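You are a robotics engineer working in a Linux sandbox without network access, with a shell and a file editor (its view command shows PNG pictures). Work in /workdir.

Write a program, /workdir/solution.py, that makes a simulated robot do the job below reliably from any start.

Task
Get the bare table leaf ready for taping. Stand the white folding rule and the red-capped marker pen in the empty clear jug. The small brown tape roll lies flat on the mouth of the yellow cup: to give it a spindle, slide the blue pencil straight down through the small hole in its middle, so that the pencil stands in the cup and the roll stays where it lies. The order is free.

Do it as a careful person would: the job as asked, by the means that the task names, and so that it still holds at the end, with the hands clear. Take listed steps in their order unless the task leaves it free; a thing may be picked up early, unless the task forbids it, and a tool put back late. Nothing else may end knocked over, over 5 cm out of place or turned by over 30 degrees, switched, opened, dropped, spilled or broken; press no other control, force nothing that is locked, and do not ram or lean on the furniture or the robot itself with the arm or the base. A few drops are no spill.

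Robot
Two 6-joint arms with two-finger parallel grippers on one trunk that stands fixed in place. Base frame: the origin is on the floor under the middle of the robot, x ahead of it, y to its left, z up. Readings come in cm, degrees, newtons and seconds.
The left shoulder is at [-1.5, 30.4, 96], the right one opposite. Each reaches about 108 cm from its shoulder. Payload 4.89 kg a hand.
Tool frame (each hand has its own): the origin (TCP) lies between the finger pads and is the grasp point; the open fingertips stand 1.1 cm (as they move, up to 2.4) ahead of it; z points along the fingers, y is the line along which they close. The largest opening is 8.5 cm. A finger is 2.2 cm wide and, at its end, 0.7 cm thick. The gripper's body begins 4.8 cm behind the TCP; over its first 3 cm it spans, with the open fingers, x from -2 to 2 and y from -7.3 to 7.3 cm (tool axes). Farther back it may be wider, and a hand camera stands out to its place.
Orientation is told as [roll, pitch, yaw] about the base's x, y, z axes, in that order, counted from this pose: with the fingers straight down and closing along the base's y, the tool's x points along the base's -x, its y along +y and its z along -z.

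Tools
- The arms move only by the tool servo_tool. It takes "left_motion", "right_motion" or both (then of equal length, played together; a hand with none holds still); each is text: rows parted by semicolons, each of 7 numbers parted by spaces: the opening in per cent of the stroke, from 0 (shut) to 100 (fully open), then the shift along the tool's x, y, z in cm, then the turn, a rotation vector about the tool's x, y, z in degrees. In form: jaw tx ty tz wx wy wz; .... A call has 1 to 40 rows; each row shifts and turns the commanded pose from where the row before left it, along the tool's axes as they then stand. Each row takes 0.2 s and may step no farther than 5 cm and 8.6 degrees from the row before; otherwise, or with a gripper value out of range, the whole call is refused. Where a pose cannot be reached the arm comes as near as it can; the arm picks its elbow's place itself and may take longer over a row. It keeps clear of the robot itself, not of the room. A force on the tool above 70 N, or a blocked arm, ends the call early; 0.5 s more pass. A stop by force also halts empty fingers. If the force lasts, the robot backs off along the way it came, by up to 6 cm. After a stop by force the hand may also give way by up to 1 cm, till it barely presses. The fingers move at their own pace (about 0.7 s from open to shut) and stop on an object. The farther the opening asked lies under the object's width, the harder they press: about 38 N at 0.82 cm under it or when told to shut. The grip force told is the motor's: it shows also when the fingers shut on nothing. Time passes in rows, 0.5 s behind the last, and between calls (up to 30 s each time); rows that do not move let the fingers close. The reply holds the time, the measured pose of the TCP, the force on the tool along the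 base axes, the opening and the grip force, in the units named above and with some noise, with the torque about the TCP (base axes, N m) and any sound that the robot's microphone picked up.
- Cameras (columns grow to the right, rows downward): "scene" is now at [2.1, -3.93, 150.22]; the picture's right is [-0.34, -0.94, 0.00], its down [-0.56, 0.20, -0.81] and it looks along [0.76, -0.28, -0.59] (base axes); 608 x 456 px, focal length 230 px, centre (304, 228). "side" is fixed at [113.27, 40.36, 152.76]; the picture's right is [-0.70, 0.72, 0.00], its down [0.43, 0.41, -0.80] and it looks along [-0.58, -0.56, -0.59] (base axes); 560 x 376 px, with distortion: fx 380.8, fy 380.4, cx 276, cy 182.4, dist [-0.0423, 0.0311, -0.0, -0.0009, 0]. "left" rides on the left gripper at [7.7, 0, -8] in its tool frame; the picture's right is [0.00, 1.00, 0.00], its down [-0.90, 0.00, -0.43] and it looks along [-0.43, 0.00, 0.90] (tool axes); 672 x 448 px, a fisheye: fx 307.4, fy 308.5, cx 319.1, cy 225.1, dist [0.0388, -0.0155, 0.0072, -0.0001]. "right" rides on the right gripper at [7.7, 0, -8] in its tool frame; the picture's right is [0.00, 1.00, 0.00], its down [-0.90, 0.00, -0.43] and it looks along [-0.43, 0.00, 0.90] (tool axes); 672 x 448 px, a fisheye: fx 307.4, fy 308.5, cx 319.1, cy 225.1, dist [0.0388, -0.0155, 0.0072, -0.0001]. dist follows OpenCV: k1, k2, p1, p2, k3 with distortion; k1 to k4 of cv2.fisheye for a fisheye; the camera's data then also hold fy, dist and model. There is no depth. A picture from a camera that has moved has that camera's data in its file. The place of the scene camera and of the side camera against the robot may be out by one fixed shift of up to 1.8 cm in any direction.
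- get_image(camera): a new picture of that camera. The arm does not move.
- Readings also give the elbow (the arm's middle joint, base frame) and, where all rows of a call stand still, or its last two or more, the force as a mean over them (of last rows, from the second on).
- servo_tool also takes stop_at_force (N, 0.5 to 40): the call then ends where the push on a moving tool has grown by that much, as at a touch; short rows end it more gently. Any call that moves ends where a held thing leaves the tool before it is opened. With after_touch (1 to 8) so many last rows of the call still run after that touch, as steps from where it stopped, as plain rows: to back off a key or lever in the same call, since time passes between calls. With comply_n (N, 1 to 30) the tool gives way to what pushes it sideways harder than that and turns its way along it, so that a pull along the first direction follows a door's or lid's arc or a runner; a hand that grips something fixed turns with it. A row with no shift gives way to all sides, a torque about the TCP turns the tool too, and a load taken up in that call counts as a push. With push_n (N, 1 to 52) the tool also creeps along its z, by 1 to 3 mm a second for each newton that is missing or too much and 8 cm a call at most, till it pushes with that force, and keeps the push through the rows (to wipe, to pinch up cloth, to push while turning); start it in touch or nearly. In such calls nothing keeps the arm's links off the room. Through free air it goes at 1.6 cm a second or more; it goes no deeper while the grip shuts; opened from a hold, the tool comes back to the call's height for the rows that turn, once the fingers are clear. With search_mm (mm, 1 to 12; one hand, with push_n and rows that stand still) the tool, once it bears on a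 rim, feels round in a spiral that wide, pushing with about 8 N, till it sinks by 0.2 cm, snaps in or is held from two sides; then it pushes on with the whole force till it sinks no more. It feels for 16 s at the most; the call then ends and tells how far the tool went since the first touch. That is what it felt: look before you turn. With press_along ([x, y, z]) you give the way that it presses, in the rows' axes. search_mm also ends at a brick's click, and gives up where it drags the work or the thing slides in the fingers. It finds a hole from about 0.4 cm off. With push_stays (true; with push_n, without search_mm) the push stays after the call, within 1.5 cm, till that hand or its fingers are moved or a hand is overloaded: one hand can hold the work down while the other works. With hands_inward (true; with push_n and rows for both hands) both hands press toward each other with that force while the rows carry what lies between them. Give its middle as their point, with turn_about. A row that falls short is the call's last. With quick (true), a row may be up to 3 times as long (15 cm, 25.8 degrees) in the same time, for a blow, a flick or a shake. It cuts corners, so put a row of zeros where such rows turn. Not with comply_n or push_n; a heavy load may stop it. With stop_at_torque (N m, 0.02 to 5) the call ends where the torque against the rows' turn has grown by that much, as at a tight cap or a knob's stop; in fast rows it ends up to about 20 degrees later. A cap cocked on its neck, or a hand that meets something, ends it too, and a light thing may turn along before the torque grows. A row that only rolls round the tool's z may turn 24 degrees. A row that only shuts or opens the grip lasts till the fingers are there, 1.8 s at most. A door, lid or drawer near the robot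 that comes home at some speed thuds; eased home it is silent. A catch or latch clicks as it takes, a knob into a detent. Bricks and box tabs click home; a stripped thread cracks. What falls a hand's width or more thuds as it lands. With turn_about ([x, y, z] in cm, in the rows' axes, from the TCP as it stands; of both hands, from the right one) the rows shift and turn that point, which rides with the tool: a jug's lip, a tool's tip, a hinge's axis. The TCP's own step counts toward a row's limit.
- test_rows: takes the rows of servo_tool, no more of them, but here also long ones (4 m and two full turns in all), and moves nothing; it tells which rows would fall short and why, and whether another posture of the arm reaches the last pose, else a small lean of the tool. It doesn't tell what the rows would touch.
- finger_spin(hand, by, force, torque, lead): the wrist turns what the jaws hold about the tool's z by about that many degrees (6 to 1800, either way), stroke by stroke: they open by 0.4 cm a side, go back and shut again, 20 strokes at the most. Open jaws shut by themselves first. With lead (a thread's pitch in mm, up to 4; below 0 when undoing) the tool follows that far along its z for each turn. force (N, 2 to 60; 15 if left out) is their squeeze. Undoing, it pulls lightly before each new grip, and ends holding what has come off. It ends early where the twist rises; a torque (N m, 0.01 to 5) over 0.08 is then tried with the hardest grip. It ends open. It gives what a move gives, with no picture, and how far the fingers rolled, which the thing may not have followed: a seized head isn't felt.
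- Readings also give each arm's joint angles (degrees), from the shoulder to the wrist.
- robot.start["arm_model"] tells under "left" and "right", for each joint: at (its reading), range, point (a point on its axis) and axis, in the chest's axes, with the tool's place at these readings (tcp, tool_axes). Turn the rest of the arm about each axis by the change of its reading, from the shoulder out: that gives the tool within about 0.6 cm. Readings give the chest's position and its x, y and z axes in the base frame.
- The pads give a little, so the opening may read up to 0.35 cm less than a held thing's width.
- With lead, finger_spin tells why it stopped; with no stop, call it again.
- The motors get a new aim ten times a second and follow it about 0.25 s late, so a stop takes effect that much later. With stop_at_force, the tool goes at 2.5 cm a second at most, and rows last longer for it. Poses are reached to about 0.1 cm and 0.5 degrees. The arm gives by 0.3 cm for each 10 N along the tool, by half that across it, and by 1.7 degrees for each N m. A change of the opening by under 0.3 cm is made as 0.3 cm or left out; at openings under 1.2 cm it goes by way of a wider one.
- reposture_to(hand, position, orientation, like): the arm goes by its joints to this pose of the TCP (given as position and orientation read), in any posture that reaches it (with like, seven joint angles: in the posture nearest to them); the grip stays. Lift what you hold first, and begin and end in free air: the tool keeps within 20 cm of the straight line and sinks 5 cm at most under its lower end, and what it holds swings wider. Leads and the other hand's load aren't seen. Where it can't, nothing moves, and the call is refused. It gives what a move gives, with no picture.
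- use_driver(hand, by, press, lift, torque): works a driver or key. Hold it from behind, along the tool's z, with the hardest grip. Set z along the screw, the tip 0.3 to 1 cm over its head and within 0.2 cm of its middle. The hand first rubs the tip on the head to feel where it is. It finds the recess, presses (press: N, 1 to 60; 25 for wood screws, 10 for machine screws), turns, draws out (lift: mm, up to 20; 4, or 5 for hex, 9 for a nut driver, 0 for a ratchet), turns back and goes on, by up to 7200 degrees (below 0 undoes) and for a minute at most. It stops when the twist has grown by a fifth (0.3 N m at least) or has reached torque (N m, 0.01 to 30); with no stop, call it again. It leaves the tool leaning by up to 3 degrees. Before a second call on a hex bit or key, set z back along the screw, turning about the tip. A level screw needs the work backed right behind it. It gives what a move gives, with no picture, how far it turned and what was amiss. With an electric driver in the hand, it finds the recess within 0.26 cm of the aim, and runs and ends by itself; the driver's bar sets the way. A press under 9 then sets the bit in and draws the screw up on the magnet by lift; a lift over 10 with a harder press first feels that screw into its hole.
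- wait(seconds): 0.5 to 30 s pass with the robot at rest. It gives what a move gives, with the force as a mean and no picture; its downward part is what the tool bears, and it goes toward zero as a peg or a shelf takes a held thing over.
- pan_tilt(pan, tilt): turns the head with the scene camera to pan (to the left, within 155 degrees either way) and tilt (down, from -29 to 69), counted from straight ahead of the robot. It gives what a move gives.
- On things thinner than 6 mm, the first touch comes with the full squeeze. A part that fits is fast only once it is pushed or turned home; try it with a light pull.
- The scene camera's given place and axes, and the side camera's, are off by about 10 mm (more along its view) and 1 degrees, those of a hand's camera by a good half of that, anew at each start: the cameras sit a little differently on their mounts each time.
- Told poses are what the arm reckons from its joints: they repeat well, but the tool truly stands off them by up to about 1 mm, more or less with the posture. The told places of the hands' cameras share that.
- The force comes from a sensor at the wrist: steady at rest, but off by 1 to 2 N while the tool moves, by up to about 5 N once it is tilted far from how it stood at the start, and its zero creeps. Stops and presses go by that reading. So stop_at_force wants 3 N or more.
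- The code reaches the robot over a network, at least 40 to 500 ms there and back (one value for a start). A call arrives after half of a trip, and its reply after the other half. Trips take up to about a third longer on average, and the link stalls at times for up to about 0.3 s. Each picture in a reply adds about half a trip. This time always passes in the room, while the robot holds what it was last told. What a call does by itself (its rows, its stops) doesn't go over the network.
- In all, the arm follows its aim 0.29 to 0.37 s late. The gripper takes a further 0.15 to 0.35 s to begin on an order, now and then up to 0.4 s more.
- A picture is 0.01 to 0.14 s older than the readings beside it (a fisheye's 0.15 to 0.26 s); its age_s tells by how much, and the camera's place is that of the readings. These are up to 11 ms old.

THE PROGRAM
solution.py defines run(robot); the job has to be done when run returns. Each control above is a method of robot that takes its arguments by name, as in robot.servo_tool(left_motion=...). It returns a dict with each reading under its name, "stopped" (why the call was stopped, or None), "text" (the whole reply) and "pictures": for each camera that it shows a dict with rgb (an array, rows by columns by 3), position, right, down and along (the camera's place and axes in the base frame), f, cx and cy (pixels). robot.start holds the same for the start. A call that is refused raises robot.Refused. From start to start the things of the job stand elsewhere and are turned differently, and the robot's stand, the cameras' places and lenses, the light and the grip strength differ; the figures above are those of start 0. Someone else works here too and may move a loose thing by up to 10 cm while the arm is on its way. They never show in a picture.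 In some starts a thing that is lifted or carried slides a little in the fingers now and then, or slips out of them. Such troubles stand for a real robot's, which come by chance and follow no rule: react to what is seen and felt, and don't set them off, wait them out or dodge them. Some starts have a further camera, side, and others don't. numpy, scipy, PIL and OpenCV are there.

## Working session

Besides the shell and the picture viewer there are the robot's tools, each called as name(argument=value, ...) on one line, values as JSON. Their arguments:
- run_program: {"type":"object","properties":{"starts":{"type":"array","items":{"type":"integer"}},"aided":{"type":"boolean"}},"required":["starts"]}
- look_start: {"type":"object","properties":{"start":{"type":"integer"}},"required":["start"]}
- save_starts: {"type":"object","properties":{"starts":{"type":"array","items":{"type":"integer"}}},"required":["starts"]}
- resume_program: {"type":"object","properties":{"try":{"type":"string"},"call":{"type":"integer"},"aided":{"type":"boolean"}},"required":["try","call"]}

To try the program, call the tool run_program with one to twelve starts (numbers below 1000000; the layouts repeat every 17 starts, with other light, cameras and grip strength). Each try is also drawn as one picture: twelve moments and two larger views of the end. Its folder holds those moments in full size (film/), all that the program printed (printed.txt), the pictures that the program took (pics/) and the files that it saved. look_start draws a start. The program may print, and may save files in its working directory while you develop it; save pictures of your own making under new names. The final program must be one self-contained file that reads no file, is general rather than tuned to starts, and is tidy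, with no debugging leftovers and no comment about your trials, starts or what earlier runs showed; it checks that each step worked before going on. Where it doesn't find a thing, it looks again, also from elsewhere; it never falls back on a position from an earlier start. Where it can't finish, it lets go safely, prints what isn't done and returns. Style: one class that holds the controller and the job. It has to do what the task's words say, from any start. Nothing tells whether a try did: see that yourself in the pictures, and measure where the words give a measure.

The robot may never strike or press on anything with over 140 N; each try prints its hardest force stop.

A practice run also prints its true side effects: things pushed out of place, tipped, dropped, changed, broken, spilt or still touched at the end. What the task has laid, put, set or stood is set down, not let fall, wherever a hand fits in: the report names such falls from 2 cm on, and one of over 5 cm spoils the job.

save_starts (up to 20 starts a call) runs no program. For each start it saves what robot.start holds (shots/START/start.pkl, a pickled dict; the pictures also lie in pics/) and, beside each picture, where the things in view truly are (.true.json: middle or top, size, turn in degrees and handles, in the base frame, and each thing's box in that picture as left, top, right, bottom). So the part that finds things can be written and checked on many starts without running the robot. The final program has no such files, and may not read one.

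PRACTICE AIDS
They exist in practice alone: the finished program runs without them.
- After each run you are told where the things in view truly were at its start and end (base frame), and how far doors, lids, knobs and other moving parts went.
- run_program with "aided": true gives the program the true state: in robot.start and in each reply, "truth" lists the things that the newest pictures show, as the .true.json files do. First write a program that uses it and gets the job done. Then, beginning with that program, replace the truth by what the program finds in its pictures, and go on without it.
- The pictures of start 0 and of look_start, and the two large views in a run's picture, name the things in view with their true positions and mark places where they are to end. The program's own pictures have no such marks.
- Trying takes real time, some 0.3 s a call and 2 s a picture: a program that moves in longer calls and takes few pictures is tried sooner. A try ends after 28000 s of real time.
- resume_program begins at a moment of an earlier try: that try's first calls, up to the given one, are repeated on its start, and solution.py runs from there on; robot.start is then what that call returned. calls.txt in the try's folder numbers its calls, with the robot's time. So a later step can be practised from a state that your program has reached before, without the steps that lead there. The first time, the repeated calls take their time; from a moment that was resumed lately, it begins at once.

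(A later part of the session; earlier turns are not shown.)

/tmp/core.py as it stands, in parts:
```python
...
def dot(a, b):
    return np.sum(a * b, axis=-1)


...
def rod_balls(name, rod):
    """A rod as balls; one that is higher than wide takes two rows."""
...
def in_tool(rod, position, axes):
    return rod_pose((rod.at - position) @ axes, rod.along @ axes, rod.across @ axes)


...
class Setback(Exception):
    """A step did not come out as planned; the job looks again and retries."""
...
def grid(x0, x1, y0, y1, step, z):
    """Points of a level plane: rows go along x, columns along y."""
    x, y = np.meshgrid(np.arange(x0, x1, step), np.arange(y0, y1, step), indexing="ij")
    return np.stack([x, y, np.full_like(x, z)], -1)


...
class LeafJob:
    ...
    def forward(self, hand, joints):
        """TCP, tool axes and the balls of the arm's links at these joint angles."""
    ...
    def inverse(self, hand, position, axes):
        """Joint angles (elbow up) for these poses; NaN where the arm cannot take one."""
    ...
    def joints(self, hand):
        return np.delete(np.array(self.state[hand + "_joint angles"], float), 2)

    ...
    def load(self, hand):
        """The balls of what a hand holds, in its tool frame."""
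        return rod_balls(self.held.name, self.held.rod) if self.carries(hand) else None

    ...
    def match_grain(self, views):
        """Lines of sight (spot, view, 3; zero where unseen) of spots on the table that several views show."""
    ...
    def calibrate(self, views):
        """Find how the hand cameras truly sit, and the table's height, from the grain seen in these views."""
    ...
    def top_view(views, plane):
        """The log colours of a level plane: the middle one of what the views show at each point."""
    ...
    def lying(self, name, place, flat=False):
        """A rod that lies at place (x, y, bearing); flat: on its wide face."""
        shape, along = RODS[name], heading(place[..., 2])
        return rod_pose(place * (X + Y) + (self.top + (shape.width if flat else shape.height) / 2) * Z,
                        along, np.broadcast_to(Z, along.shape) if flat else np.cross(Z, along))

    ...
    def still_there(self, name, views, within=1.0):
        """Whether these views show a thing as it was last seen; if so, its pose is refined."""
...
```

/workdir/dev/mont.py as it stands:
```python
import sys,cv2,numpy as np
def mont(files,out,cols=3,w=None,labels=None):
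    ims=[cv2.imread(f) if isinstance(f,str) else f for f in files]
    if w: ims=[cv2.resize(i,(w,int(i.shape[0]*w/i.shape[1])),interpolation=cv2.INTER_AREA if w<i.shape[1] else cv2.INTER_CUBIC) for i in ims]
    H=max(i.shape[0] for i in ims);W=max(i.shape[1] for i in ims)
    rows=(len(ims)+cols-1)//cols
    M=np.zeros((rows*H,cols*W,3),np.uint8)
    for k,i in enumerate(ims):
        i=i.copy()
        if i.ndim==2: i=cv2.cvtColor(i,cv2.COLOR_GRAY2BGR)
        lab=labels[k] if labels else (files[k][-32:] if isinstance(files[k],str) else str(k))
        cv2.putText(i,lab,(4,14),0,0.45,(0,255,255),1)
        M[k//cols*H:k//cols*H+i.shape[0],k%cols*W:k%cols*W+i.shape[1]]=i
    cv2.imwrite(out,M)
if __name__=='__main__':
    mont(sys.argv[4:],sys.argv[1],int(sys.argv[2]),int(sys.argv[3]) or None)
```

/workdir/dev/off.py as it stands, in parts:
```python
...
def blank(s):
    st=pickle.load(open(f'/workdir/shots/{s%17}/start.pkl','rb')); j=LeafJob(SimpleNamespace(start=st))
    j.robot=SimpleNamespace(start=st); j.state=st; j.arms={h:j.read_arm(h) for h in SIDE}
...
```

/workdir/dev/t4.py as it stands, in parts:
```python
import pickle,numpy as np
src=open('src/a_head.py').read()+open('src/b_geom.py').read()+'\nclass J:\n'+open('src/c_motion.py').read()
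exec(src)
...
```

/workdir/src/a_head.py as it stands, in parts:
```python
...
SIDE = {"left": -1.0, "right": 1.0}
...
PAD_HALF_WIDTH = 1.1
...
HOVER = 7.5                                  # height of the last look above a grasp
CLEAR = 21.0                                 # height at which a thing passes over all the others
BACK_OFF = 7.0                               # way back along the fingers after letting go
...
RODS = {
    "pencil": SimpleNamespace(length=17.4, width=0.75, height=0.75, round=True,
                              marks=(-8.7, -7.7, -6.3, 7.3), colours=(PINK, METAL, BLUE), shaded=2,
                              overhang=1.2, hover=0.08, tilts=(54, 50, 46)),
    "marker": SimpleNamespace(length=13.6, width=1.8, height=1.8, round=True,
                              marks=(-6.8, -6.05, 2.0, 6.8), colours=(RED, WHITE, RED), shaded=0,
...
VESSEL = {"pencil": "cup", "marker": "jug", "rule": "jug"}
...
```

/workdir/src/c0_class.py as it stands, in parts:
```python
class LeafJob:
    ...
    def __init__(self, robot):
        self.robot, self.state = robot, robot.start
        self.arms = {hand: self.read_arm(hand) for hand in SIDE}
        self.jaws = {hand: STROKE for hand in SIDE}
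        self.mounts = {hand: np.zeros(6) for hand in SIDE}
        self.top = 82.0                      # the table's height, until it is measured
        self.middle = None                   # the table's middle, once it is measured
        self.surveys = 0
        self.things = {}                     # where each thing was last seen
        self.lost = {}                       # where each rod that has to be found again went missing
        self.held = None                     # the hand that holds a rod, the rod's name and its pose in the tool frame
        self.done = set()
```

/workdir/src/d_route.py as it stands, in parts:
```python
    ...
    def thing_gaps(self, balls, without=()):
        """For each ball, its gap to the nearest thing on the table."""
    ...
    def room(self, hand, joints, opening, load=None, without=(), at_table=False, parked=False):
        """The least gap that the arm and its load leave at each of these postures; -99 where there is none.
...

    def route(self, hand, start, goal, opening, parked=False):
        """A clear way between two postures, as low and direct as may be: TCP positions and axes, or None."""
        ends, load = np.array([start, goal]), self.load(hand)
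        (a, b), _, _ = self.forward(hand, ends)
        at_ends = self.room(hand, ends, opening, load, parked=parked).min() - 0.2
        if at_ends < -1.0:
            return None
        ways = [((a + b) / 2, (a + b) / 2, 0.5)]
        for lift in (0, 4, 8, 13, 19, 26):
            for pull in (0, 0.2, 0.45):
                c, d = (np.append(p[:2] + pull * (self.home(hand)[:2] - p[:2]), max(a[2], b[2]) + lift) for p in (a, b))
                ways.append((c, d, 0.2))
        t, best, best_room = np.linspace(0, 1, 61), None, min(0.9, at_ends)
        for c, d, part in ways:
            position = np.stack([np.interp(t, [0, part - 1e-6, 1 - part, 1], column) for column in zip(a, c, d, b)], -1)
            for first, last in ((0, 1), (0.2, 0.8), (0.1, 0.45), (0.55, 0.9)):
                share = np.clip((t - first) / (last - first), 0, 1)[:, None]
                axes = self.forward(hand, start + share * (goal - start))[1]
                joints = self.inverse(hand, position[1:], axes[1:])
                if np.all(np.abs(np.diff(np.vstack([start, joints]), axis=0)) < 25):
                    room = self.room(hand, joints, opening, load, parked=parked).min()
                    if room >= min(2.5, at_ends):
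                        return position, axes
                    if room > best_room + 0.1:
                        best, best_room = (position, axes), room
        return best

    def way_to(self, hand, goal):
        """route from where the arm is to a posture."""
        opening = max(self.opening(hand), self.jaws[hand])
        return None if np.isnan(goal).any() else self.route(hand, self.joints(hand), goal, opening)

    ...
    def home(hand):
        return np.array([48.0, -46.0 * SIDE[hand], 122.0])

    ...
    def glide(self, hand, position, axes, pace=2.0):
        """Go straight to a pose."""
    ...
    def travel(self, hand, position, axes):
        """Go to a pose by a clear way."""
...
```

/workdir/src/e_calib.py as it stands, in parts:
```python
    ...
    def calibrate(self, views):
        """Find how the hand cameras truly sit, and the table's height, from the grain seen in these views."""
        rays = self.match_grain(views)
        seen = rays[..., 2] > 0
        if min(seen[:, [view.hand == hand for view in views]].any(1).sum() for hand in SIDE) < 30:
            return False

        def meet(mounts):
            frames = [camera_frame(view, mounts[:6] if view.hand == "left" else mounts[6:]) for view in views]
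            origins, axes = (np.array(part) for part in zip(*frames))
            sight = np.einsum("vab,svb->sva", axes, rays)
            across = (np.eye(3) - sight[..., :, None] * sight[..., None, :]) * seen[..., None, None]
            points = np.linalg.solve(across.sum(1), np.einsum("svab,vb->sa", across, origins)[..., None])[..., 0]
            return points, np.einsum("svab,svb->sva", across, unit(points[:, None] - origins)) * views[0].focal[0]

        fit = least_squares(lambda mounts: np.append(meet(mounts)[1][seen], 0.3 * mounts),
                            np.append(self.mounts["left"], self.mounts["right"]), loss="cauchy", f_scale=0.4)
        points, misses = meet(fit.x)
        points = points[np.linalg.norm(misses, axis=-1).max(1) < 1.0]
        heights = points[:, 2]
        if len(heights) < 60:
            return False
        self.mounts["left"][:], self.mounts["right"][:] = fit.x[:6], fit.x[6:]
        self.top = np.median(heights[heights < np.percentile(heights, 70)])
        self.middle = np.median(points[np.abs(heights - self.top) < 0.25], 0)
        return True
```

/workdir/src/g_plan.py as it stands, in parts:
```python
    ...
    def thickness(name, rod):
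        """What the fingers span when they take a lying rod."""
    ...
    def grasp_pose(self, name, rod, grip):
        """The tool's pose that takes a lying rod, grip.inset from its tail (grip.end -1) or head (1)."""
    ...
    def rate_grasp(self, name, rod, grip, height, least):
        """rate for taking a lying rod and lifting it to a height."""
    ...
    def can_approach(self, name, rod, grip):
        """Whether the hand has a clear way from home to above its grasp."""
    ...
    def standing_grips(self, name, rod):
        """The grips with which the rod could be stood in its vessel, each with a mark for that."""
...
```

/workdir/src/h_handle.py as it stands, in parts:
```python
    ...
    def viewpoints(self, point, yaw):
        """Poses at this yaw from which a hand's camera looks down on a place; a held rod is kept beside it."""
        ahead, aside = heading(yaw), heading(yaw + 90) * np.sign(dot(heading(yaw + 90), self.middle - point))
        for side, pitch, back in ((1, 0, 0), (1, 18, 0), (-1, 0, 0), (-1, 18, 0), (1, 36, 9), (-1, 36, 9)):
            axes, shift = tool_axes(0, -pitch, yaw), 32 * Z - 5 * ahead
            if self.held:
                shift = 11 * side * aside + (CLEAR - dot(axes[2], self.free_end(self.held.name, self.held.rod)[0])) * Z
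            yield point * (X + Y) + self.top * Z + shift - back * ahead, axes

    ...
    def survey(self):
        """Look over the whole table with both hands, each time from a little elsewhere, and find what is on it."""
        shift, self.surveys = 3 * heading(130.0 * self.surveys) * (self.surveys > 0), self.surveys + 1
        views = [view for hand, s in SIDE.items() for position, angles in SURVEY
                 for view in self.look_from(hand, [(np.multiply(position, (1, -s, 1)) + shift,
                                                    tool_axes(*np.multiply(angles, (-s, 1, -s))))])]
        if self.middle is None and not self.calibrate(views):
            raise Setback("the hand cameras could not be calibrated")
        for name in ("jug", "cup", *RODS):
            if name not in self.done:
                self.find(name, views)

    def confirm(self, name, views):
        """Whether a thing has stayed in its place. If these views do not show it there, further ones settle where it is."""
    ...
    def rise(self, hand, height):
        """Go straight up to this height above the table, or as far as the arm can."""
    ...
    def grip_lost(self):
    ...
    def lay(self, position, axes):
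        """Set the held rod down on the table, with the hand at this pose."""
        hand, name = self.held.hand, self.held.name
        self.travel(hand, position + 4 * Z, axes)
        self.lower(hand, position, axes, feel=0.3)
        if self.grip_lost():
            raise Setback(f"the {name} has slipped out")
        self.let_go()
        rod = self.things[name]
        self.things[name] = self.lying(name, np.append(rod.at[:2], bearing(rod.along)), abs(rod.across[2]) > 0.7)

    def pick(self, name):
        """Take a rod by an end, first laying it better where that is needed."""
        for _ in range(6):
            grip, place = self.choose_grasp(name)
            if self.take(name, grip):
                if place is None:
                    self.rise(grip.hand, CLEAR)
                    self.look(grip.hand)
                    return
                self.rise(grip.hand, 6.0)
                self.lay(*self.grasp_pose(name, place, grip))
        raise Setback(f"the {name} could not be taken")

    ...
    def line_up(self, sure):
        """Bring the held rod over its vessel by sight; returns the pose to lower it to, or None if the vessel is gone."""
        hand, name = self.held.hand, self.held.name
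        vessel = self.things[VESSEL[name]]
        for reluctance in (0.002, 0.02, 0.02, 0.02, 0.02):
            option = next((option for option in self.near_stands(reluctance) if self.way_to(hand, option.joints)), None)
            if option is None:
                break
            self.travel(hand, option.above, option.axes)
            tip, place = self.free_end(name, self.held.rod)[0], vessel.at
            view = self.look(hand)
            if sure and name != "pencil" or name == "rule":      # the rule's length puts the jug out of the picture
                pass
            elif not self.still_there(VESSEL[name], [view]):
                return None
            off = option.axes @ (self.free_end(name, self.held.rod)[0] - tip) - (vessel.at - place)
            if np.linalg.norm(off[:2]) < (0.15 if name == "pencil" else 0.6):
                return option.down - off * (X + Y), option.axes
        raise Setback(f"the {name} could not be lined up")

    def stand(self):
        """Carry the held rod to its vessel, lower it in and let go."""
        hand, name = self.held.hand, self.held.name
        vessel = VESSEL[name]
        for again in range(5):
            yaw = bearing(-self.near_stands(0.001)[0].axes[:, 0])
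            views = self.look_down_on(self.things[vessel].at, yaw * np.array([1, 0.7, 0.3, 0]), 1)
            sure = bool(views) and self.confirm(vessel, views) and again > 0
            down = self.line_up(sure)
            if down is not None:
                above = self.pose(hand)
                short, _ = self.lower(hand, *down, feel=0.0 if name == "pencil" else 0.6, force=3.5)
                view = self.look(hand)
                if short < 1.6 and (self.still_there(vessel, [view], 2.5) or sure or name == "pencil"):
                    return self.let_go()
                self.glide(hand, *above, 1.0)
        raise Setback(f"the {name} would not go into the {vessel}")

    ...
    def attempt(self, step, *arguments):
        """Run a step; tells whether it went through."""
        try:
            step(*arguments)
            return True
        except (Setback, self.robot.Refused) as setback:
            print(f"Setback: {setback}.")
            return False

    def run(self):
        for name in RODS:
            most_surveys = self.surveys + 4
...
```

```bash
cd /workdir; cat src/f_find.py; cat dev/tail.py dev/build.sh
```

```text
    # ------------------------------------------------------------------ finding things

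    @staticmethod
    def area_round(point, reach):
        return point[0] - reach, point[0] + reach, point[1] - reach, point[1] + reach

    @staticmethod
    def top_view(views, plane):
        """The log colours of a level plane: the middle one of what the views show at each point."""
        layers = []
        for view in views:
            colours, free = sample(view, project(view, plane))
            free &= unit(view.told_at - plane)[..., 2] > 0.62
            if free.any():
                layers.append(np.where(free[..., None], colours - np.median(colours[free], 0), np.inf))
        layers = np.sort(layers + [np.full(plane.shape, np.inf)], 0)
        count = np.isfinite(layers).sum(0, keepdims=True)
        middle = np.take_along_axis(layers, np.maximum(count - 1, 0) // 2, 0) + np.take_along_axis(layers, count // 2, 0)
        return np.where(count > 0, middle / 2, 0)[0].astype(np.float32)

    def rod_guesses(self, name, views, area):
        """Places (x, y, bearing) where a stripe of the rod's colours and length lies on the table."""
        rod, step = RODS[name], 0.3
        plane = grid(*area, step, self.top + rod.height / 2)
        image = blur(self.top_view(views, plane), 0.7)
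        best, bearings = np.full(plane.shape[:2], -9.0), np.zeros(plane.shape[:2])
        cells = np.stack(np.meshgrid(*map(np.arange, plane.shape[1::-1])), -1).astype(np.float32)

        def shifted(values, by):
            return cv2.remap(values, cells + np.float32(by[1::-1] / step), None, cv2.INTER_LINEAR)

        def mean_along(values, a, b, along):
            return np.mean([shifted(values, at * along) for at in np.linspace(a, b, int(b - a) + 2)], 0)

        shades = [image @ np.float32(telling(colour)) for colour in rod.colours]
        for angle in np.arange(0, 180, 4.0):
            along, side = heading(angle), heading(angle + 90) * (rod.height / 2 + 0.9)
            stripes = [np.tanh(shade - np.maximum(shifted(shade, side), shifted(shade, -side))) for shade in shades]
            for way in (1, -1) if rod.round else (1,):
                score = sum(mean_along(stripe, a + 0.3, b - 0.3, way * along) * (b - a)
                            for stripe, a, b in zip(stripes, rod.marks, rod.marks[1:]))
                for stripe, at in ((stripes[0], rod.marks[0] - 2.5), (stripes[-1], rod.marks[-1] + 2.5)):
                    score -= rod.length / 3 * np.maximum(mean_along(stripe, at - 1.5, at + 1.5, way * along), 0)
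                bearings[score > best] = bearing(way * along)
                best = np.maximum(best, score)
        return [(*plane[i, j, :2], bearings[i, j]) for i, j in peaks(best, 4, 10 / step)]

    def lying(self, name, place, flat=False):
        """A rod that lies at place (x, y, bearing); flat: on its wide face."""
        shape, along = RODS[name], heading(place[..., 2])
        return rod_pose(place * (X + Y) + (self.top + (shape.width if flat else shape.height) / 2) * Z,
                        along, np.broadcast_to(Z, along.shape) if flat else np.cross(Z, along))

    @staticmethod
    def nearest(views, point):
        """The few views that show a point from closest by."""
        showing = [view for view in views if sample(view, project(view, point))[1]]
        return sorted(showing or views, key=lambda view: np.linalg.norm(view.told_at - point))[:5]

    def find_lying(self, name, views, area):
        """The best match for a rod that lies on the table, and its quality."""
        fits, guesses = [], self.rod_guesses(name, views, area)
        if name in self.things:
            guesses.append((*self.things[name].at[:2], bearing(self.things[name].along)))
        for guess in guesses:
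            for flat, swing in ((False, 0), (False, 180) if RODS[name].round else (True, 0)):
                place, grade = best_fit(lambda view, p: rod_match(view, name, self.lying(name, p, flat)),
                                        self.nearest(views, np.append(guess[:2], self.top)),
                                        np.add(guess, (0, 0, swing)), (0.6, 0.6, 2.0))
                fits.append((self.lying(name, place, flat), grade))
        return max(fits, key=lambda fit: fit[1])

    def find_vessel(self, name, views, area):
        """The best match for the jug or the cup, and its quality."""
        match, step = jug_match if name == "jug" else cup_match, 0.5
        plane = grid(*area, step, self.top)
        scores = np.zeros(plane.shape[:2])
        for view in views:
            near = np.linalg.norm((plane - view.told_at)[..., :2], axis=-1) < (26 if len(views) > 5 else 60)
            if near.any():
                scores[near] += match(view, plane[near])[0].sum(-1)
        place, grade = max((best_fit(lambda view, p: match(view, p @ [X, Y] + self.top * Z), self.nearest(views, plane[cell]),
                                     plane[cell][:2], (0.4, 0.4)) for cell in peaks(scores, 4, 2 / step)), key=lambda fit: fit[1])
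        vessel = SimpleNamespace(at=np.append(place, self.top))
        if name == "jug":
            views, bearings = self.nearest(views, vessel.at), np.arange(0, 360, 4.0)
            scores = sum(match(view, np.tile(vessel.at, (len(bearings), 1)), bearings)[0].sum(-1) for view in views)
            place, grade = best_fit(lambda view, p: match(view, p * (X + Y) + self.top * Z, p[:, 2]), views,
                                    [*place, bearings[scores.argmax()]], (0.2, 0.2, 3))
            vessel.at[:2], vessel.handle = place[:2], place[2]
        return vessel, grade

    def best_match(self, name, views, area):
        """The pose of a thing on the table that these views show within an area, or None."""
        thing, grade = (self.find_lying if name in RODS else self.find_vessel)(name, views, area)
        return thing if grade >= LEAST_MATCH[name] else None

    def find(self, name, views, area=TABLE_AREA):
        """Look for a thing on the table in these views, and note its pose if it is there."""
        thing = self.best_match(name, views, area)
        if thing is not None:
            self.things[name] = thing
        return thing is not None

    def still_there(self, name, views, within=1.0):
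        """Whether these views show a thing as it was last seen; if so, its pose is refined."""
        last = self.things[name]
        thing = self.best_match(name, views, self.area_round(last.at, 24 if name in RODS else 12))
        if thing is None or np.linalg.norm(thing.at - last.at) > within:
            return False
        if name in RODS:
            if not RODS[name].round:
                thing.along = thing.along * np.sign(dot(thing.along, last.along))
            if dot(thing.along, last.along) < 0.995 or self.thickness(name, thing) != self.thickness(name, last):
                return False
            last.along, last.across = thing.along, thing.across
        last.at = thing.at
        return True

    def see_pencil_in_roll(self, views):
        """Whether the pencil's pink end shows in the roll's hole: an empty one is dark in either red or blue."""
        middle, out = self.things["cup"].at + ROLL.top * Z, heading(np.arange(0, 360, 20.0))
        lightest = []
        for view in views:
            hole = sample(view, project(view, middle + np.multiply.outer((0.1, 0.3, 0.5, 0.7), out)))[0]
            face = np.median(sample(view, project(view, middle + 2.5 * out))[0], 0)
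            lightest.append((hole - face)[..., ::2].min(-1).max())
        return np.median(lightest) > -0.9

    def find_standing(self, name, views):
        """Look for the marker or the rule inside the jug, and note its pose if it stands there."""
        jug, shape = self.things["jug"], RODS[name]

        def posed(p, end):
            """p: the foot's place and the slope, each in x and y, and the bearing of the width."""
            up = unit(p[..., 2:4] @ [X, Y] + Z)
            foot = jug.at + p[..., :2] @ [X, Y] + (JUG.floor + 0.3) * Z
            return rod_pose(foot + up * shape.length / 2, end * up, unit(np.cross(heading(p[..., 4] + 90), up)))

        feet = [(x, y) for x in np.arange(-4, 4.1, 0.8) for y in np.arange(-4, 4.1, 0.8) if np.hypot(x, y) < 4.2]
        tops = np.vstack([far * heading(np.arange(0, 360, 50 / far))[:, :2] for far in (4.7, 3.6, 2.4, 1.0)])
        rise = lambda run: np.sqrt(shape.length ** 2 - run @ run) if shape.length < JUG.height else JUG.height
        tried = np.array([(*foot, *(top - foot) / rise(top - foot), np.degrees(np.arctan2(top[1], top[0])))
                          for foot in feet for top in tops])
        fits = []
        for end in (1, -1) if shape.round else (1,):
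            match = lambda view, p: rod_match(view, name, posed(p, end))
            scores = sum(match(view, tried)[0].sum(-1) for view in views)
            for start in tried[np.argsort(-scores)[:3]]:
                p, grade = best_fit(match, views, start, (0.4, 0.4, 0.03, 0.03, 30), 200)
                fits.append((posed(p, end), grade if np.hypot(*p[:2]) < JUG.foot else 0.0))
        rod, grade = max(fits, key=lambda fit: fit[1])
        if grade >= LEAST_MATCH["standing"]:
            self.things[name] = rod
        return grade >= LEAST_MATCH["standing"]

    def find_held(self, view):
        """The pose of the held pencil or marker in the tool frame, by its outline, and the match's quality."""
        name, rod = self.held.name, self.held.rod
        match = lambda view, p: rod_match(view, name, in_base(slid(rod, p), *view.tool), held=True)
        p, grade = best_fit(match, [view], np.zeros(5), (0.6, 0.1, 3, 0.12, 0.4), 300,
                            lambda p: np.log1p((p[:, :3] / (0.3, 0.1, 1.5)) ** 2) @ (0.7, 3, 0.7))
        return slid(rod, p), grade

    def find_held_rule(self, view):
        """The pose of the held rule in the tool frame, by its print as compared with the first picture of this grip."""
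        if self.held.first is None:
            self.held.first = self.held.rod, rule_print(view, self.held.rod, 0.0)
        (rod, pattern), reach, fits = self.held.first, 4.0, []
        for swing in np.arange(-60, 20, 0.5):
            for shift in (-0.6, -0.3, 0, 0.3, 0.6):
                p = np.array([0, shift, swing, 0, 0])
                scores = cv2.matchTemplate(rule_print(view, slid(rod, p), reach), pattern, cv2.TM_CCOEFF_NORMED)[:, 0]
                p[0] = (scores.argmax() * PRINT_STEP - reach) * np.sign(dot(rod.at, rod.along))
                fits.append((scores.max() - 0.1 * abs(shift), p))
        grade, p = max(fits, key=lambda fit: fit[0])
        return slid(rod, p), grade


import pickle, functools, traceback
def run(robot):
    L=open('log.txt','w'); rec=[]; last={}; notes=[]
    TN={'marker pen':'marker','folding rule':'rule','pencil':'pencil','measuring jug':'jug','wetting cup':'cup','small tape roll':'roll'}
    np.set_printoptions(precision=2,suppress=True,linewidth=200)
    def say(*a): print('%6.1f'%job.state['clock'],*a,file=L,flush=True)
    class Spy:
        start=robot.start; Refused=robot.Refused
        def __getattr__(s,k):
            def call(**kw):
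                r=getattr(robot,k)(**kw); last['n']=last.get('n',0)+1
                if k=='get_image':
                    last['pic']=r['pictures'][kw['camera']]; last['truth']=r.get('truth')
                    for t in r.get('truth') or []:
                        n=TN.get(t['name'])
                        if n is None: continue
                        if job.held and job.held.name==n:
                            p,R=job.pose(job.held.hand); c=(np.array(t['centre'])-p)@R
                            o=last.get('in'+n)
                            if o is not None and np.linalg.norm(c-o)>0.45: say(f'   SLID [{last["n"]}]',n,o,'->',c); notes.append(f'slid {n} {np.linalg.norm(c-o):.1f}')
                            last['in'+n]=c; last.pop(n,None); continue
                        last.pop('in'+n,None); o=last.get(n)
                        d=0 if o is None else np.linalg.norm(np.subtract(o,t['centre']))
                        if o is None and last['n']>40 or d>0.25: say(f'   TRUTH [{last["n"]}]',n,o,'->',t['centre'],t.get('yaw'),t.get('tilt'))
                        if d>1.5 and n not in job.done: notes.append(f'moved {n} {d:.1f}')
                        last[n]=t['centre']
                elif r.get('stopped'):
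                    st=r['stopped']; say('   STOP',st[:24] if 'as much as was asked' in st else st[:200],[r[h+'_contact_force'] for h in SIDE if h+'_motion' in kw])
                snd=[l for l in r['text'].split('\n') if 'sound' in l.lower() or 'heard' in l.lower()]
                if snd: say(f'   SOUND [{last["n"]}]',snd)
                return r
            return call
    job=LeafJob(Spy())
    def short(v):
        if isinstance(v,SimpleNamespace): return 'view' if hasattr(v,'colours') else '{'+' '.join(f'{k}={short(x)}' for k,x in vars(v).items() if k in('at','along','handle','hand','end','tilt','inset'))+'}'
        if isinstance(v,(list,tuple)): return '%d views'%len(v) if len(v) and hasattr(v[0],'colours') else '('+', '.join(map(short,v))+')'
        if isinstance(v,(float,np.floating)): return '%.2f'%v
        if isinstance(v,np.ndarray): return 'M' if v.ndim>1 else '['+' '.join('%.2f'%x for x in v)+']'
        return str(v)[:12]
    def wrap(k):
        f=getattr(job,k)
        def g(*a,**kw):
            n=last.get('n',0); before=pickle.loads(pickle.dumps(dict(held=job.held,things=job.things)))
            if k=='check_hold': a[0].index=len([e for e in rec if e['kind']=='look'])
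            try: r=f(*a,**kw)
            except Setback as e: say(f'[{n}]',k,short(a),'SETBACK',e); raise
            if k=='check_hold': return r
            if k=='look':
                r.index=len([e for e in rec if e['kind']=='look'])
                rec.append(dict(kind='look',pic=last['pic'],truth=last['truth'],view={q:w for q,w in vars(r).items() if q not in('colours','free','rays')},free=np.packbits(r.free),opening=job.opening(a[0]),top=job.top,call=last['n'],**before))
            elif k.startswith('find') or k.startswith('see') or k=='still_there':
                vs=[x for x in a if hasattr(x,'colours')]+[y for x in a if isinstance(x,list) for y in x]
                rec.append(dict(kind=k,args=[x for x in a if not hasattr(x,'colours') and not isinstance(x,list)],views=[v.index for v in vs],result=pickle.loads(pickle.dumps(r)),top=job.top,**before))
                if k!='still_there' or not r: say(f'[{n}]',k,*[x for x in a if isinstance(x,str)],'survey' if len(vs)>7 else [v.index for v in vs],'=',short(r))
            else: say(f'[{n}]',k,short(a),'=',short(r),*([job.opening(a[0])] if a and isinstance(a[0],str) and a[0] in SIDE else []))
            return r
        setattr(job,k,g)
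    for k in dir(job):
        if k in ('look','check_hold','calibrate','choose_grasp','take','lower','let_go','lay','line_up','confirm','locate','still_there','put_in','nudge') or k.startswith('find_') or k.startswith('see_'): wrap(k)
    import builtins; said=[]
    globals()['print']=lambda *a,**k: builtins.print(*a,**k) if k else said.append('slip' if 'left the tool' in str(a[0]) else str(a[0])[-300:])
    try: job.run()
    except Exception: say(traceback.format_exc()); print(traceback.format_exc()[-300:])
    say('END calls',last['n'],sorted(job.done))
    if notes or said: builtins.print('; '.join([f'{x} x{said.count(x)}' for x in dict.fromkeys(said)]+notes))
    pickle.dump(rec,open('rec.pkl','wb'))
cd /workdir/dev; python3 -c "import off" && if [ "$1" = final ]; then cp /tmp/core.py ../solution.py; else cat /tmp/core.py tail.py > ../solution.py; fi
```

```bash
cd /workdir; cat dev/kin.py dev/par.sh dev/off.py; nproc
```

```text
"""Kinematic dry run of the job: perfect sight, no physics."""
from off import *
import copy, core, traceback
class Fake:
    class Refused(Exception): pass
    def __init__(s,st): s.start=st
    def wait(s,seconds): return s.j.state
    def servo_tool(s,left_motion=None,right_motion=None,**k):
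        j=s.j; h='left' if left_motion else 'right'; p,R=j.pose(h); op=j.opening(h); stop=None; j.calls+=1
        rows=[list(map(float,r.split())) for r in (left_motion or right_motion).split(';')]; assert len(rows)<=40
        for r in rows:
            assert np.linalg.norm(r[1:4])<=5 and np.linalg.norm(r[4:])<=8.6,r
            p2=p+R@r[1:4]; R2=R@Rotation.from_rotvec(r[4:],degrees=True).as_matrix()
            lim=j.arms[h].limits.copy(); j.arms[h].limits=lim+[-2,2]; q=j.inverse(h,p2,R2)
            if np.isnan(q).any(): j.arms[h].limits=lim; j.events.append('IK'); stop='ik'; break
            p,R=p2,R2; op=r[0]/100*STROKE; j.t+=0.2
            if j.grip is None and op==0:
                for n in RODS:
                    t=j.T.get(n)
                    if t is not None and n not in j.stood and ball_gaps(np.array([[*p+R@[0,0,1.9],0.]]),rod_balls(n,t))[0]<1.3: j.grip=(h,n,in_tool(j.T.pop(n),p,R),j.thickness(n,t)); break
            if j.grip and j.grip[0]==h:
                _,n,hold,w=j.grip; rod=in_base(hold,p,R)
                if op>w:
                    j.grip=None
                    if abs(rod.along[2])>.7:
                        if np.linalg.norm((rod.at-j.T[VESSEL[n]].at)[:2])<(5 if n!='pencil' else .6): j.stood.add(n); j.T[n]=rod
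                        else: j.events.append('MISS'); j.drop(n,rod)
                        if n=='pencil' and n in j.stood: del j.T[n]
                    else: j.T[n]=rod
                elif rod.at[2]>88 and np.linalg.norm(r[1:])>0 and j.rng.random()<j.slip and j.slips<2: j.slips+=1; j.grip=None; j.drop(n,rod); stop='left the tool'; op=0
                else: op=w
            setstate(j,h,p,R,op); j.arms[h].limits=lim
            keep=j.things; j.things={k:v for k,v in j.T.items() if k in('jug','cup')}
            b=j.body(h,q,op); g=j.thing_gaps(b).min(); j.things=keep
            if g<0 and 'HIT' not in j.events[-1:]: j.events.append('HIT')
            if stop: break
        j.state['stopped']=stop; return j.state
class Dry(LeafJob):
    def drop(j,n,rod):
        while True:
            at=rod.at[:2]+j.rng.normal(0,7,2); t=j.lying(n,np.array([*at,j.rng.uniform(0,360)]),n=='rule' and j.rng.random()<.7)
            if j.free(n,t,0.1) and j.box[0]<at[0]<j.box[1]+j.beyond and j.box[2]<at[1]<j.box[3]: j.T[n]=t; j.events.append(f'drop {n[0]}({at[0]:.0f},{at[1]:.0f},{bearing(t.along):.0f})'); return
    def free(j,n,t,gap):
        keep=j.things; j.things=j.T
        b=rod_balls(n,t) if n in RODS else np.array([[*t.at+z*Z,6. if n=='jug' else 4.9] for z in (2,8,14)]+([[*t.at+8*Z+8*heading(np.float64(t.handle)),2.5]] if n=='jug' else []))
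        g=j.thing_gaps(b,(n,)+(('marker','rule') if n=='jug' and j.stood-{'pencil'} else ())).min(); j.things=keep; return g>gap
    def look(j,hand):
        j.looks+=1
        if j.carries(hand) and j.grip_lost(): raise Setback('slipped')
        return SimpleNamespace(at=j.pose(hand)[0])
    def calibrate(j,v): j.middle=np.array([np.mean(j.box[:2]),np.mean(j.box[2:]),82]); return True
    def best_match(j,n,v,a):
        t=j.T.get(n)
        if t is not None and n not in j.stood and a[0]<t.at[0]<a[1] and a[2]<t.at[1]<a[3]: return copy.deepcopy(t)
    def find_standing(j,n,v):
        if n in j.stood: j.things[n]=copy.deepcopy(j.T[n])
        return n in j.stood
    def see_pencil_in_roll(j,v): return 'pencil' in j.stood
    def choose_grasp(j,n):
        t=time.time()
        try: g,p=super().choose_grasp(n)
        finally: j.plan=max(j.plan,time.time()-t)
        j.events.append(f'{n[0]}:{g.hand[0]}{g.tilt}'+('' if p is None else f'>{np.linalg.norm(p.at-j.things[n].at):.0f}')); return g,p
def dry(s,seed=0,slip=0.,shuffle=0.,beyond=0):
    st=pickle.load(open(f'/workdir/shots/{s%17}/start.pkl','rb')); r=Fake(st); j=Dry(r); r.j=j; j.state=dict(st,stopped=None)
    j.rng=np.random.default_rng(1000*seed+s); j.T=truth(s); j.grip=None; j.stood=set(); j.events=[]; j.calls=j.looks=j.slips=0; j.t=j.plan=0; j.slip=slip; j.beyond=beyond
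    for n in RODS: j.T[n].across=np.cross(Z,j.T[n].along)
    P=np.array([t.at for t in j.T.values()]); cx=(P[:,0].min()+P[:,0].max())/2; cy=(P[:,1].min()+P[:,1].max())/2
    j.box=(cx-15,cx+15,min(cy-55,P[:,1].min()-2),max(cy+55,P[:,1].max()+2))
    for n,t in j.T.items():
        for _ in range(200 if shuffle and j.rng.random()<shuffle else 0):
            u=copy.deepcopy(t); u.at=u.at+j.rng.uniform(3,10)*heading(np.float64(j.rng.uniform(0,360)))
            if n in RODS: u.along=heading(bearing(u.along)+j.rng.uniform(-40,40)); u.across=np.cross(Z,u.along)
            if j.free(n,u,1.0) and j.box[0]+(n not in RODS)*2<u.at[0]<j.box[1]-(n not in RODS)*2: vars(t).update(vars(u)); break
    said=[]; core.print=lambda m: said.append(m)
    try: j.run()
    except Exception: said.append(traceback.format_exc()[-400:])
    bad=[f'{x[9:70]} x{said.count(x)}' if x.startswith('Setb') else x for x in dict.fromkeys(said) if 'left the tool' not in x and 'Not done' not in x]
    return j,bad
if __name__=='__main__':
    seeds,slip,shuffle,beyond=eval(os.environ.get('K','[0],0,0,0')); quiet=os.environ.get('Q')
    for s in map(int,sys.argv[1:]):
        for seed in seeds:
            j,bad=dry(s,seed,slip,shuffle,beyond); ok=len(j.stood)==3
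            if not quiet or not ok or bad or 'HIT' in j.events or 'IK' in j.events: print(s,seed,'ok' if ok else 'FAIL',f'{j.t:.0f}s plan {j.plan:.0f}s',' '.join(dict.fromkeys(j.events)),*bad,flush=True)
export OMP_NUM_THREADS=1 OPENBLAS_NUM_THREADS=1; python3 $1 0 1 2 3 4 5 6 7 8 > /tmp/o1 2>&1 & sleep 2; python3 $1 9 10 11 12 13 14 15 16 > /tmp/o2 2>&1; wait; cat /tmp/o1 /tmp/o2
import glob,pickle,sys,time,json,os
import numpy as np
sys.path.insert(0,'/workdir/dev')
from mont import mont
def source():
    f=sorted(glob.glob('/workdir/src/*.py'),key=lambda p:os.path.basename(p).replace('b_','b1_'))
    head=[p for p in f if os.path.basename(p)[0] in 'ab']; tail=[p for p in f if os.path.basename(p)[0]=='z']
    body=[p for p in f if p not in head+tail]
    s=''.join(open(p).read() for p in head)
    if not any('class LeafJob' in open(p).read() for p in head+body): s+='\n\nclass LeafJob:\n'
    return s+''.join(open(p).read() for p in body+tail)
open('/tmp/core.py','w').write(source()); sys.path.insert(0,'/tmp')
from core import *
np.set_printoptions(precision=2,suppress=True,linewidth=200)
NAMES={'marker':'marker pen','rule':'folding rule','pencil':'pencil','jug':'measuring jug','cup':'wetting cup'}
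def setstate(j,h,p,R,opening=8.53):
    j.state=dict(j.state)
    j.state[h+'_position']=p; j.state[h+'_orientation']=Rotation.from_matrix(R@FINGERS_DOWN).as_euler('xyz',degrees=True)
    j.state[h+'_joint angles']=np.insert(j.inverse(h,p,R),2,0); j.state[h+'_gripper_width']=opening
def blank(s):
    st=pickle.load(open(f'/workdir/shots/{s%17}/start.pkl','rb')); j=LeafJob(SimpleNamespace(start=st))
    j.robot=SimpleNamespace(start=st); j.state=st; j.arms={h:j.read_arm(h) for h in SIDE}
    j.jaws={h:STROKE for h in SIDE}; j.things={}; j.top=82.0; j.mounts={h:np.zeros(6) for h in SIDE}
    for h in SIDE: setstate(j,h,j.home(h),FINGERS_DOWN)
    return j
def truth(s):
    T={}
    for f in glob.glob(f'/workdir/shots/{s%17}/pics/*.true.json'):
        for t in json.load(open(f))['things']: T[t['name']]=t
    out={}
    for k,n in NAMES.items():
        t=T[n]; at=np.array(t['centre'],float); d=heading(np.float64(t['yaw']))
        if k=='jug': out[k]=SimpleNamespace(at=np.append((at-1.45*d)[:2],82),handle=t['yaw'])
        elif k=='cup': out[k]=SimpleNamespace(at=np.append(at[:2],82))
        else: out[k]=SimpleNamespace(at=at,along=d)
    return out
def views_of(j,s,tags):
    log=pickle.load(open(glob.glob(f'/workdir/runs/00[56]_start{s+17}/log.pkl')[0],'rb')); out=[]
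    for e in log:
        if e['tag'] in tags and e['cam'] in SIDE:
            h=e['cam']; setstate(j,h,*e['pose']); setstate(j,OTHER[h],j.home(OTHER[h]),FINGERS_DOWN)
            j.robot.get_image=lambda camera:{'pictures':{camera:e['pic']}}
            j.robot.wait=lambda seconds:j.state
            v=j.look(h); v.tag=e['tag']; out.append(v)
    for h in SIDE: setstate(j,h,j.home(h),FINGERS_DOWN)
    return out
def show(colours,free=None):
    im=np.clip(np.exp(colours)-12,0,255)
    if free is not None: im=im*(0.45+0.55*(free>0)[...,None])
    return np.ascontiguousarray(im.astype(np.uint8)[...,::-1])
def calibrated(s):
    j=blank(s); c=pickle.load(open('/workdir/dev/cal.pkl','rb'))[s]
    j.mounts={'left':c[0].copy(),'right':c[1].copy()}; j.top=c[2]; return j
def load(run):
    rec=pickle.load(open(glob.glob(f'/workdir/runs/{run}*/rec.pkl')[0],'rb')); V=[]
    for e in rec:
        if e['kind']=='look':
            v=SimpleNamespace(**e['view']); v.rgb=e['pic']['rgb']; v.colours=np.log(v.rgb.astype(np.float32)+12)
            v.free=np.unpackbits(e['free']).reshape(v.rgb.shape[:2]); v.truth={t['name']:t for t in e['truth'] or []}
            v.opening=e['opening']; v.top=e['top']; v.held=e.get('held'); v.call=e.get('call'); v.things=e['things']; V.append(v)
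    return V,[e for e in rec if e['kind']!='look']
def true_rod(v,n):
    t=v.truth.get(NAMES[n])
    if t is None: return None
    a=np.radians(t['tilt']); d=heading(np.float64(t['yaw']))
    return t,d
def draw_rod(im,v,n,rod,col,k=1,off=(0,0)):
    sh=RODS[n]; side=unit(np.cross(rod.along,rod.at-v.told_at))
    for m in list(sh.marks)+[sh.length/2]:
        q=(project(v,rod.at+m*rod.along+np.array([[-1],[1]])*side*sh.width/2)-off+0.5)*k-0.5
        for p in q: cv2.circle(im,tuple(np.round(p).astype(int)),2,col,-1)
2
```

```bash
cd /workdir/dev; ls ../runs; cat > t13.py <<'EOF'
from off import *
import core
ims=[]
for run in ['012_start8','012_start11','012_start13','012_start16']:
    V,E=load(run); j=blank(int(run.split('start')[1]))
    views=V[:12]
    for v in views:
        v.mount=j.mounts[v.hand]
    rays=j.match_grain(views)
    src=open('/tmp/core.py').read()
    got={}
    om=np.median
    def med(a,*k,**kw):
        if getattr(a,'ndim',0)==2 and a.shape[1]==3: got['p']=a
        return om(a,*k,**kw)
    np.median=med; j.calibrate(views); np.median=om
    P=got['p']; print(run,len(P),j.middle,P.min(0),P.max(0))
    pl=grid(35,115,-85,85,0.25,j.top)
    im=np.clip(150*np.exp(j.top_view(views,pl)),0,255).astype(np.uint8)[...,::-1].copy()
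    for p in P: cv2.circle(im,(int((p[1]+85)*4),int((p[0]-35)*4)),2,(0,0,255),-1)
    ims.append(im[::-1,::-1])
cv2.imwrite('/tmp/a.png',np.vstack([np.hstack(ims[:2]),np.hstack(ims[2:])]))
EOF
python3 t13.py
```

```text
002_start1
003_start0
003_start1
003_start10
003_start11
003_start2
003_start3
003_start4
003_start5
003_start6
003_start7
003_start8
003_start9
004_start12
004_start13
004_start14
004_start15
004_start16
005_start17
005_start18
005_start19
005_start20
005_start21
005_start22
005_start23
005_start24
005_start25
005_start26
005_start27
005_start28
006_start29
006_start30
006_start31
006_start32
006_start33
007_start0
008_start0
008_start1
008_start2
009_start0
009_start1
009_start3
009_start4
010_start0
010_start3
010_start4
010_start5
010_start6
010_start7
011_start5
012_start10
012_start11
012_start12
012_start13
012_start14
012_start15
012_start16
012_start8
012_start9
012_start8 250 [66.5  11.11 82.1 ] [ 50.19 -63.49  81.84] [104.65  55.69  82.32]
012_start11 289 [70.28  7.8  82.06] [ 54.89 -65.3   81.8 ] [105.37  58.79  82.27]
012_start13 267 [63.16 11.75 82.07] [ 48.17 -58.28  81.87] [101.05  65.95  82.3 ]
012_start16 288 [71.82 -1.48 82.03] [ 54.59 -65.27  81.78] [106.17  60.98  82.26]
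```

View /tmp/a.png

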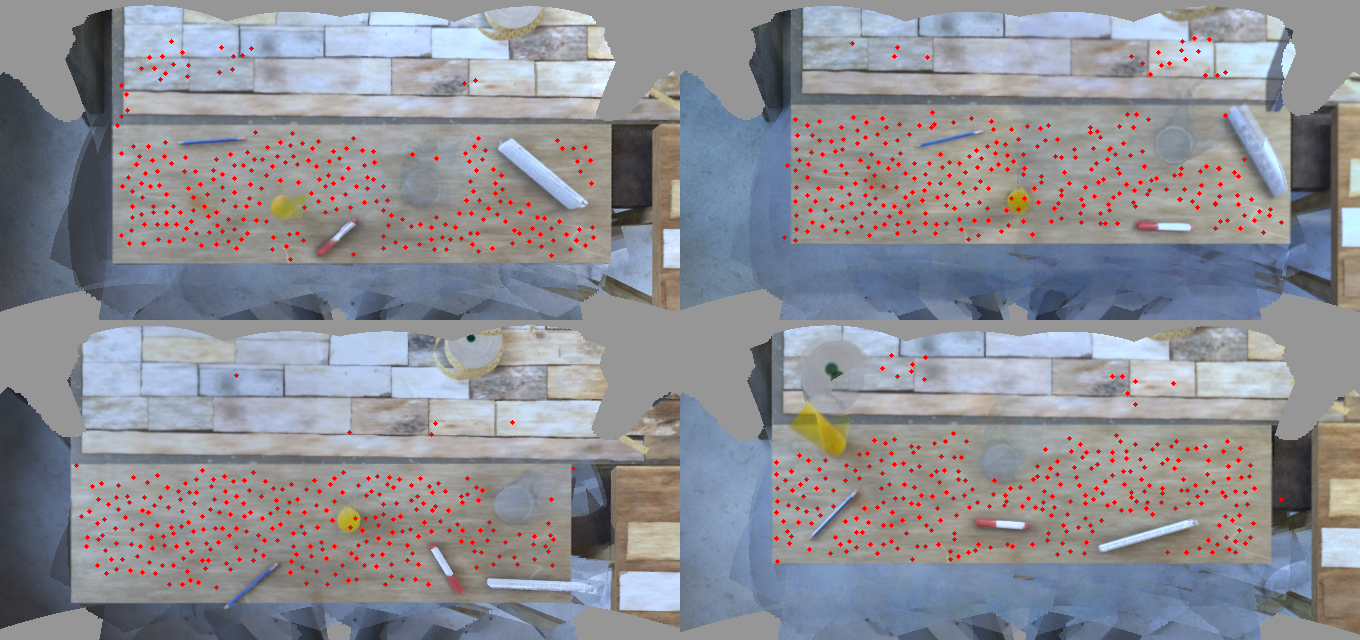

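```bash
cd /workdir; cp -r src /tmp/src_v2; python3 - <<'EOF'
import re
def sub(f,a,b,c=1):
    s=open(f).read(); assert s.count(a)>=1,(f,a); open(f,'w').write(s.replace(a,b) if c==0 else s.replace(a,b,c))
# surface
sub('src/c0_class.py',"        self.middle = None                   # the table's middle, once it is measured\n",
 "        self.surface = None                  # spots of the table's top, once they are measured\n")
sub('src/c0_class.py',"        self.done = set()\n","        self.grip = None                     # the grip that was chosen last\n        self.failed = []                     # the grips that have led to a setback\n        self.done = set()\n")
sub('src/e_calib.py',"        self.middle = np.median(points[np.abs(heights - self.top) < 0.25], 0)\n        return True\n",
'''        self.surface = points[np.abs(heights - self.top) < 0.25]
        return True

    def on_table(self, points):
        """Whether the table's top has been seen on all four sides of these points."""
        away = (self.surface - points[..., None, :]) * (X + Y)
        near = dot(away, away) < 9 ** 2
        return np.all([np.any(near & (away @ way > 1.0), -1) for way in (X, Y, -X, -Y)], 0)
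''')
sub('src/h_handle.py',"self.middle - point","np.median(self.surface, 0) - point")
sub('src/h_handle.py',"if self.middle is None and","if self.surface is None and")
# route
sub('src/d_route.py','''    def route(self, hand, start, goal, opening, parked=False):
        """A clear way between two postures, as low and direct as may be: TCP positions and axes, or None."""
        ends, load = np.array([start, goal]), self.load(hand)
        (a, b), _, _ = self.forward(hand, ends)
        at_ends = self.room(hand, ends, opening, load, parked=parked).min() - 0.2
''','''    def route(self, hand, start, goal, opening, **options):
        """A clear way between two postures, as low and direct as may be: TCP positions and axes, or None."""
        ends, inward = np.array([start, goal]), np.array([48.0, -46.0 * SIDE[hand]])
        (a, b), _, _ = self.forward(hand, ends)
        at_ends = self.room(hand, ends, opening, **options).min() - 0.2
''')
sub('src/d_route.py',"pull * (self.home(hand)[:2] - p[:2])","pull * (inward - p[:2])")
sub('src/d_route.py',"room = self.room(hand, joints, opening, load, parked=parked).min()","room = self.room(hand, joints, opening, **options).min()")
sub('src/d_route.py',"return None if np.isnan(goal).any() else self.route(hand, self.joints(hand), goal, opening)","return self.route(hand, self.joints(hand), goal, opening, load=self.load(hand))")
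sub('src/d_route.py',"return np.array([48.0, -46.0 * SIDE[hand], 122.0])","return np.array([40.0, -60.0 * SIDE[hand], 122.0])")
s=open('src/g_plan.py').read()
i=s.index('    def choose_grasp')
s=s[:i]+'''    def mistrust(self, name, grip):
        """A mark off for each time that a grip of this kind has led to a setback."""
        return 0.5 * self.failed.count((name, grip.hand, grip.end, grip.inset))

    def free_places(self, name):
        """Places (x, y, bearing) where a rod could lie clear of all else: many near where it is, fewer far off."""
        rod = self.things[name]
        spots = self.surface[np.argsort(np.linalg.norm(self.surface - rod.at, axis=1))]
        goals = [rod.at, *spots[np.unique(np.geomspace(4, len(spots), 48).astype(int)) - 1]]
        places = np.array([(*goal[:2], angle) for goal in goals for angle in range(0, 360, 30)])
        balls = rod_balls(name, self.lying(name, places, flat=True))
        return places[(self.thing_gaps(balls, (name,)).min(-1) > 3.5) & self.on_table(balls[:, [2, -3], :3]).all(-1)]

    def can_carry(self, name, rod, grip, laid):
        """Whether the hand has a clear way on which to take a rod to where it shall be laid."""
        (start, first), (goal, last) = self.grasp_pose(name, rod, grip), self.grasp_pose(name, laid, grip)
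        ends = self.inverse(grip.hand, np.array([start, goal]) + LIFT * Z, np.array([first, last]))
        return bool(self.route(grip.hand, *ends, self.thickness(name, rod), without=(name,), parked=True,
                               load=rod_balls(name, in_tool(rod, start, first))))

    def choose_move(self, name, grips):
        """A grip for a lying rod, and a pose to lay it in with that, from which one of these grips can take it."""
        rod, shape, places = self.things[name], RODS[name], self.free_places(name)
        flat = self.thickness(name, rod) > shape.width
        laid = self.lying(name, places, flat)
        nearer = -1.0 - 0.05 * np.linalg.norm(laid.at - self.things[VESSEL[name]].at * (Y + Z) - 62 * X, axis=-1)
        after = np.max([nearer] + [self.rate_grasp(name, laid, grip, CLEAR, 1.8) + grip.mark for grip in grips], 0)
        after -= 0.02 * np.linalg.norm(laid.at - rod.at, axis=-1) + 0.05 * np.arccos(np.clip(laid.along @ rod.along, -1, 1))
        moves = []
        for hand, end, tilt, inset in product(SIDE, (-1, 1), (0, 25, 50), (shape.length / 2 - PAD_HALF_WIDTH, 2.2)):
            grip = SimpleNamespace(hand=hand, end=end, tilt=tilt, inset=inset)
            mark = self.rate_grasp(name, rod, grip, HOVER + 1, 0.3)
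            if mark > 0:
                marks = np.minimum(mark, self.rate_grasp(name, laid, grip, HOVER + 1, 1.0))
                off = 0.004 * tilt + 0.3 * (inset < 3) + self.mistrust(name, grip)
                moves += [(marks[k] + after[k] - off, grip, k) for k in np.argsort(-marks - after)[:3] if marks[k] > 0]
        for _, grip, k in sorted(moves, key=lambda move: -move[0])[:24]:
            place = self.lying(name, places[k], flat)
            if self.can_carry(name, rod, grip, place) and self.can_approach(name, rod, grip):
                return grip, place
        raise Setback(f"no hand can take the {name} where it lies")

    def choose_grasp(self, name):
        """The best grip for a lying rod, and where the rod has to be laid with it first, if anywhere."""
        rod = self.things[name]
        grips = self.standing_grips(name, rod)
        marks = [self.rate_grasp(name, rod, grip, CLEAR, 1.4) + grip.mark - self.mistrust(name, grip) for grip in grips]
        lifted = rod_balls(name, rod) + np.arange(0, CLEAR, 2.0)[:, None, None] * np.append(Z, 0)
        if self.thing_gaps(lifted, (name,)).min() > 0.8:
            for grip in (grips[k] for k in np.argsort(marks)[::-1] if marks[k] > 0):
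                if self.can_approach(name, rod, grip):
                    return grip, None
        return self.choose_move(name, grips)
'''
open('src/g_plan.py','w').write(s)
sub('src/a_head.py',"CLEAR = 21.0 ","LIFT = 4.0                                   # by which a rod is raised to lay it elsewhere\nCLEAR = 21.0 ")
sub('src/h_handle.py',"self.travel(hand, position + 4 * Z, axes)","self.travel(hand, position + LIFT * Z, axes)")
sub('src/h_handle.py',"                self.rise(grip.hand, 6.0)\n","                self.glide(grip.hand, self.held.origin[0] + LIFT * Z, self.held.origin[1], 1.5)\n")
sub('src/h_handle.py',"            grip, place = self.choose_grasp(name)\n","            grip, place = self.choose_grasp(name)\n            self.grip = name, grip.hand, grip.end, grip.inset\n")
sub('src/h_handle.py','''            print(f"Setback: {setback}.")
''','''            print(f"Setback: {setback}.")
            if not (self.held and self.grip_lost()):
                self.failed.append(self.grip)
            self.grip = None
''')
sub('src/h_handle.py','''            if sure and name != "pencil" or name == "rule":      # the rule's length puts the jug out of the picture
                pass
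            elif not self.still_there(VESSEL[name], [view]):
                return None
''','''            if name != "rule" and not sure and not self.still_there(VESSEL[name], [view]):
                return None
''')
sub('src/h_handle.py',"sure = bool(views) and self.confirm(vessel, views) and again > 0","sure = bool(views) and self.confirm(vessel, views) and again > 0 and name != \"pencil\"")
sub('dev/kin.py',"j.middle=np.array([np.mean(j.box[:2]),np.mean(j.box[2:]),82]); return True","P=grid(j.box[0],j.box[1]+.1,j.box[2]-3,j.box[3]+3,3.7,82.).reshape(-1,3); j.surface=P+j.rng.normal(0,.6,P.shape)*(X+Y); return True")
EOF
cd dev; time K='[0,1,2,3],0,0.7,0' Q=1 bash par.sh kin.py
```

```text
Still running in the background as job /tmp/bash_jobs.1000/eb531d3a75ba (pid 3908).
```

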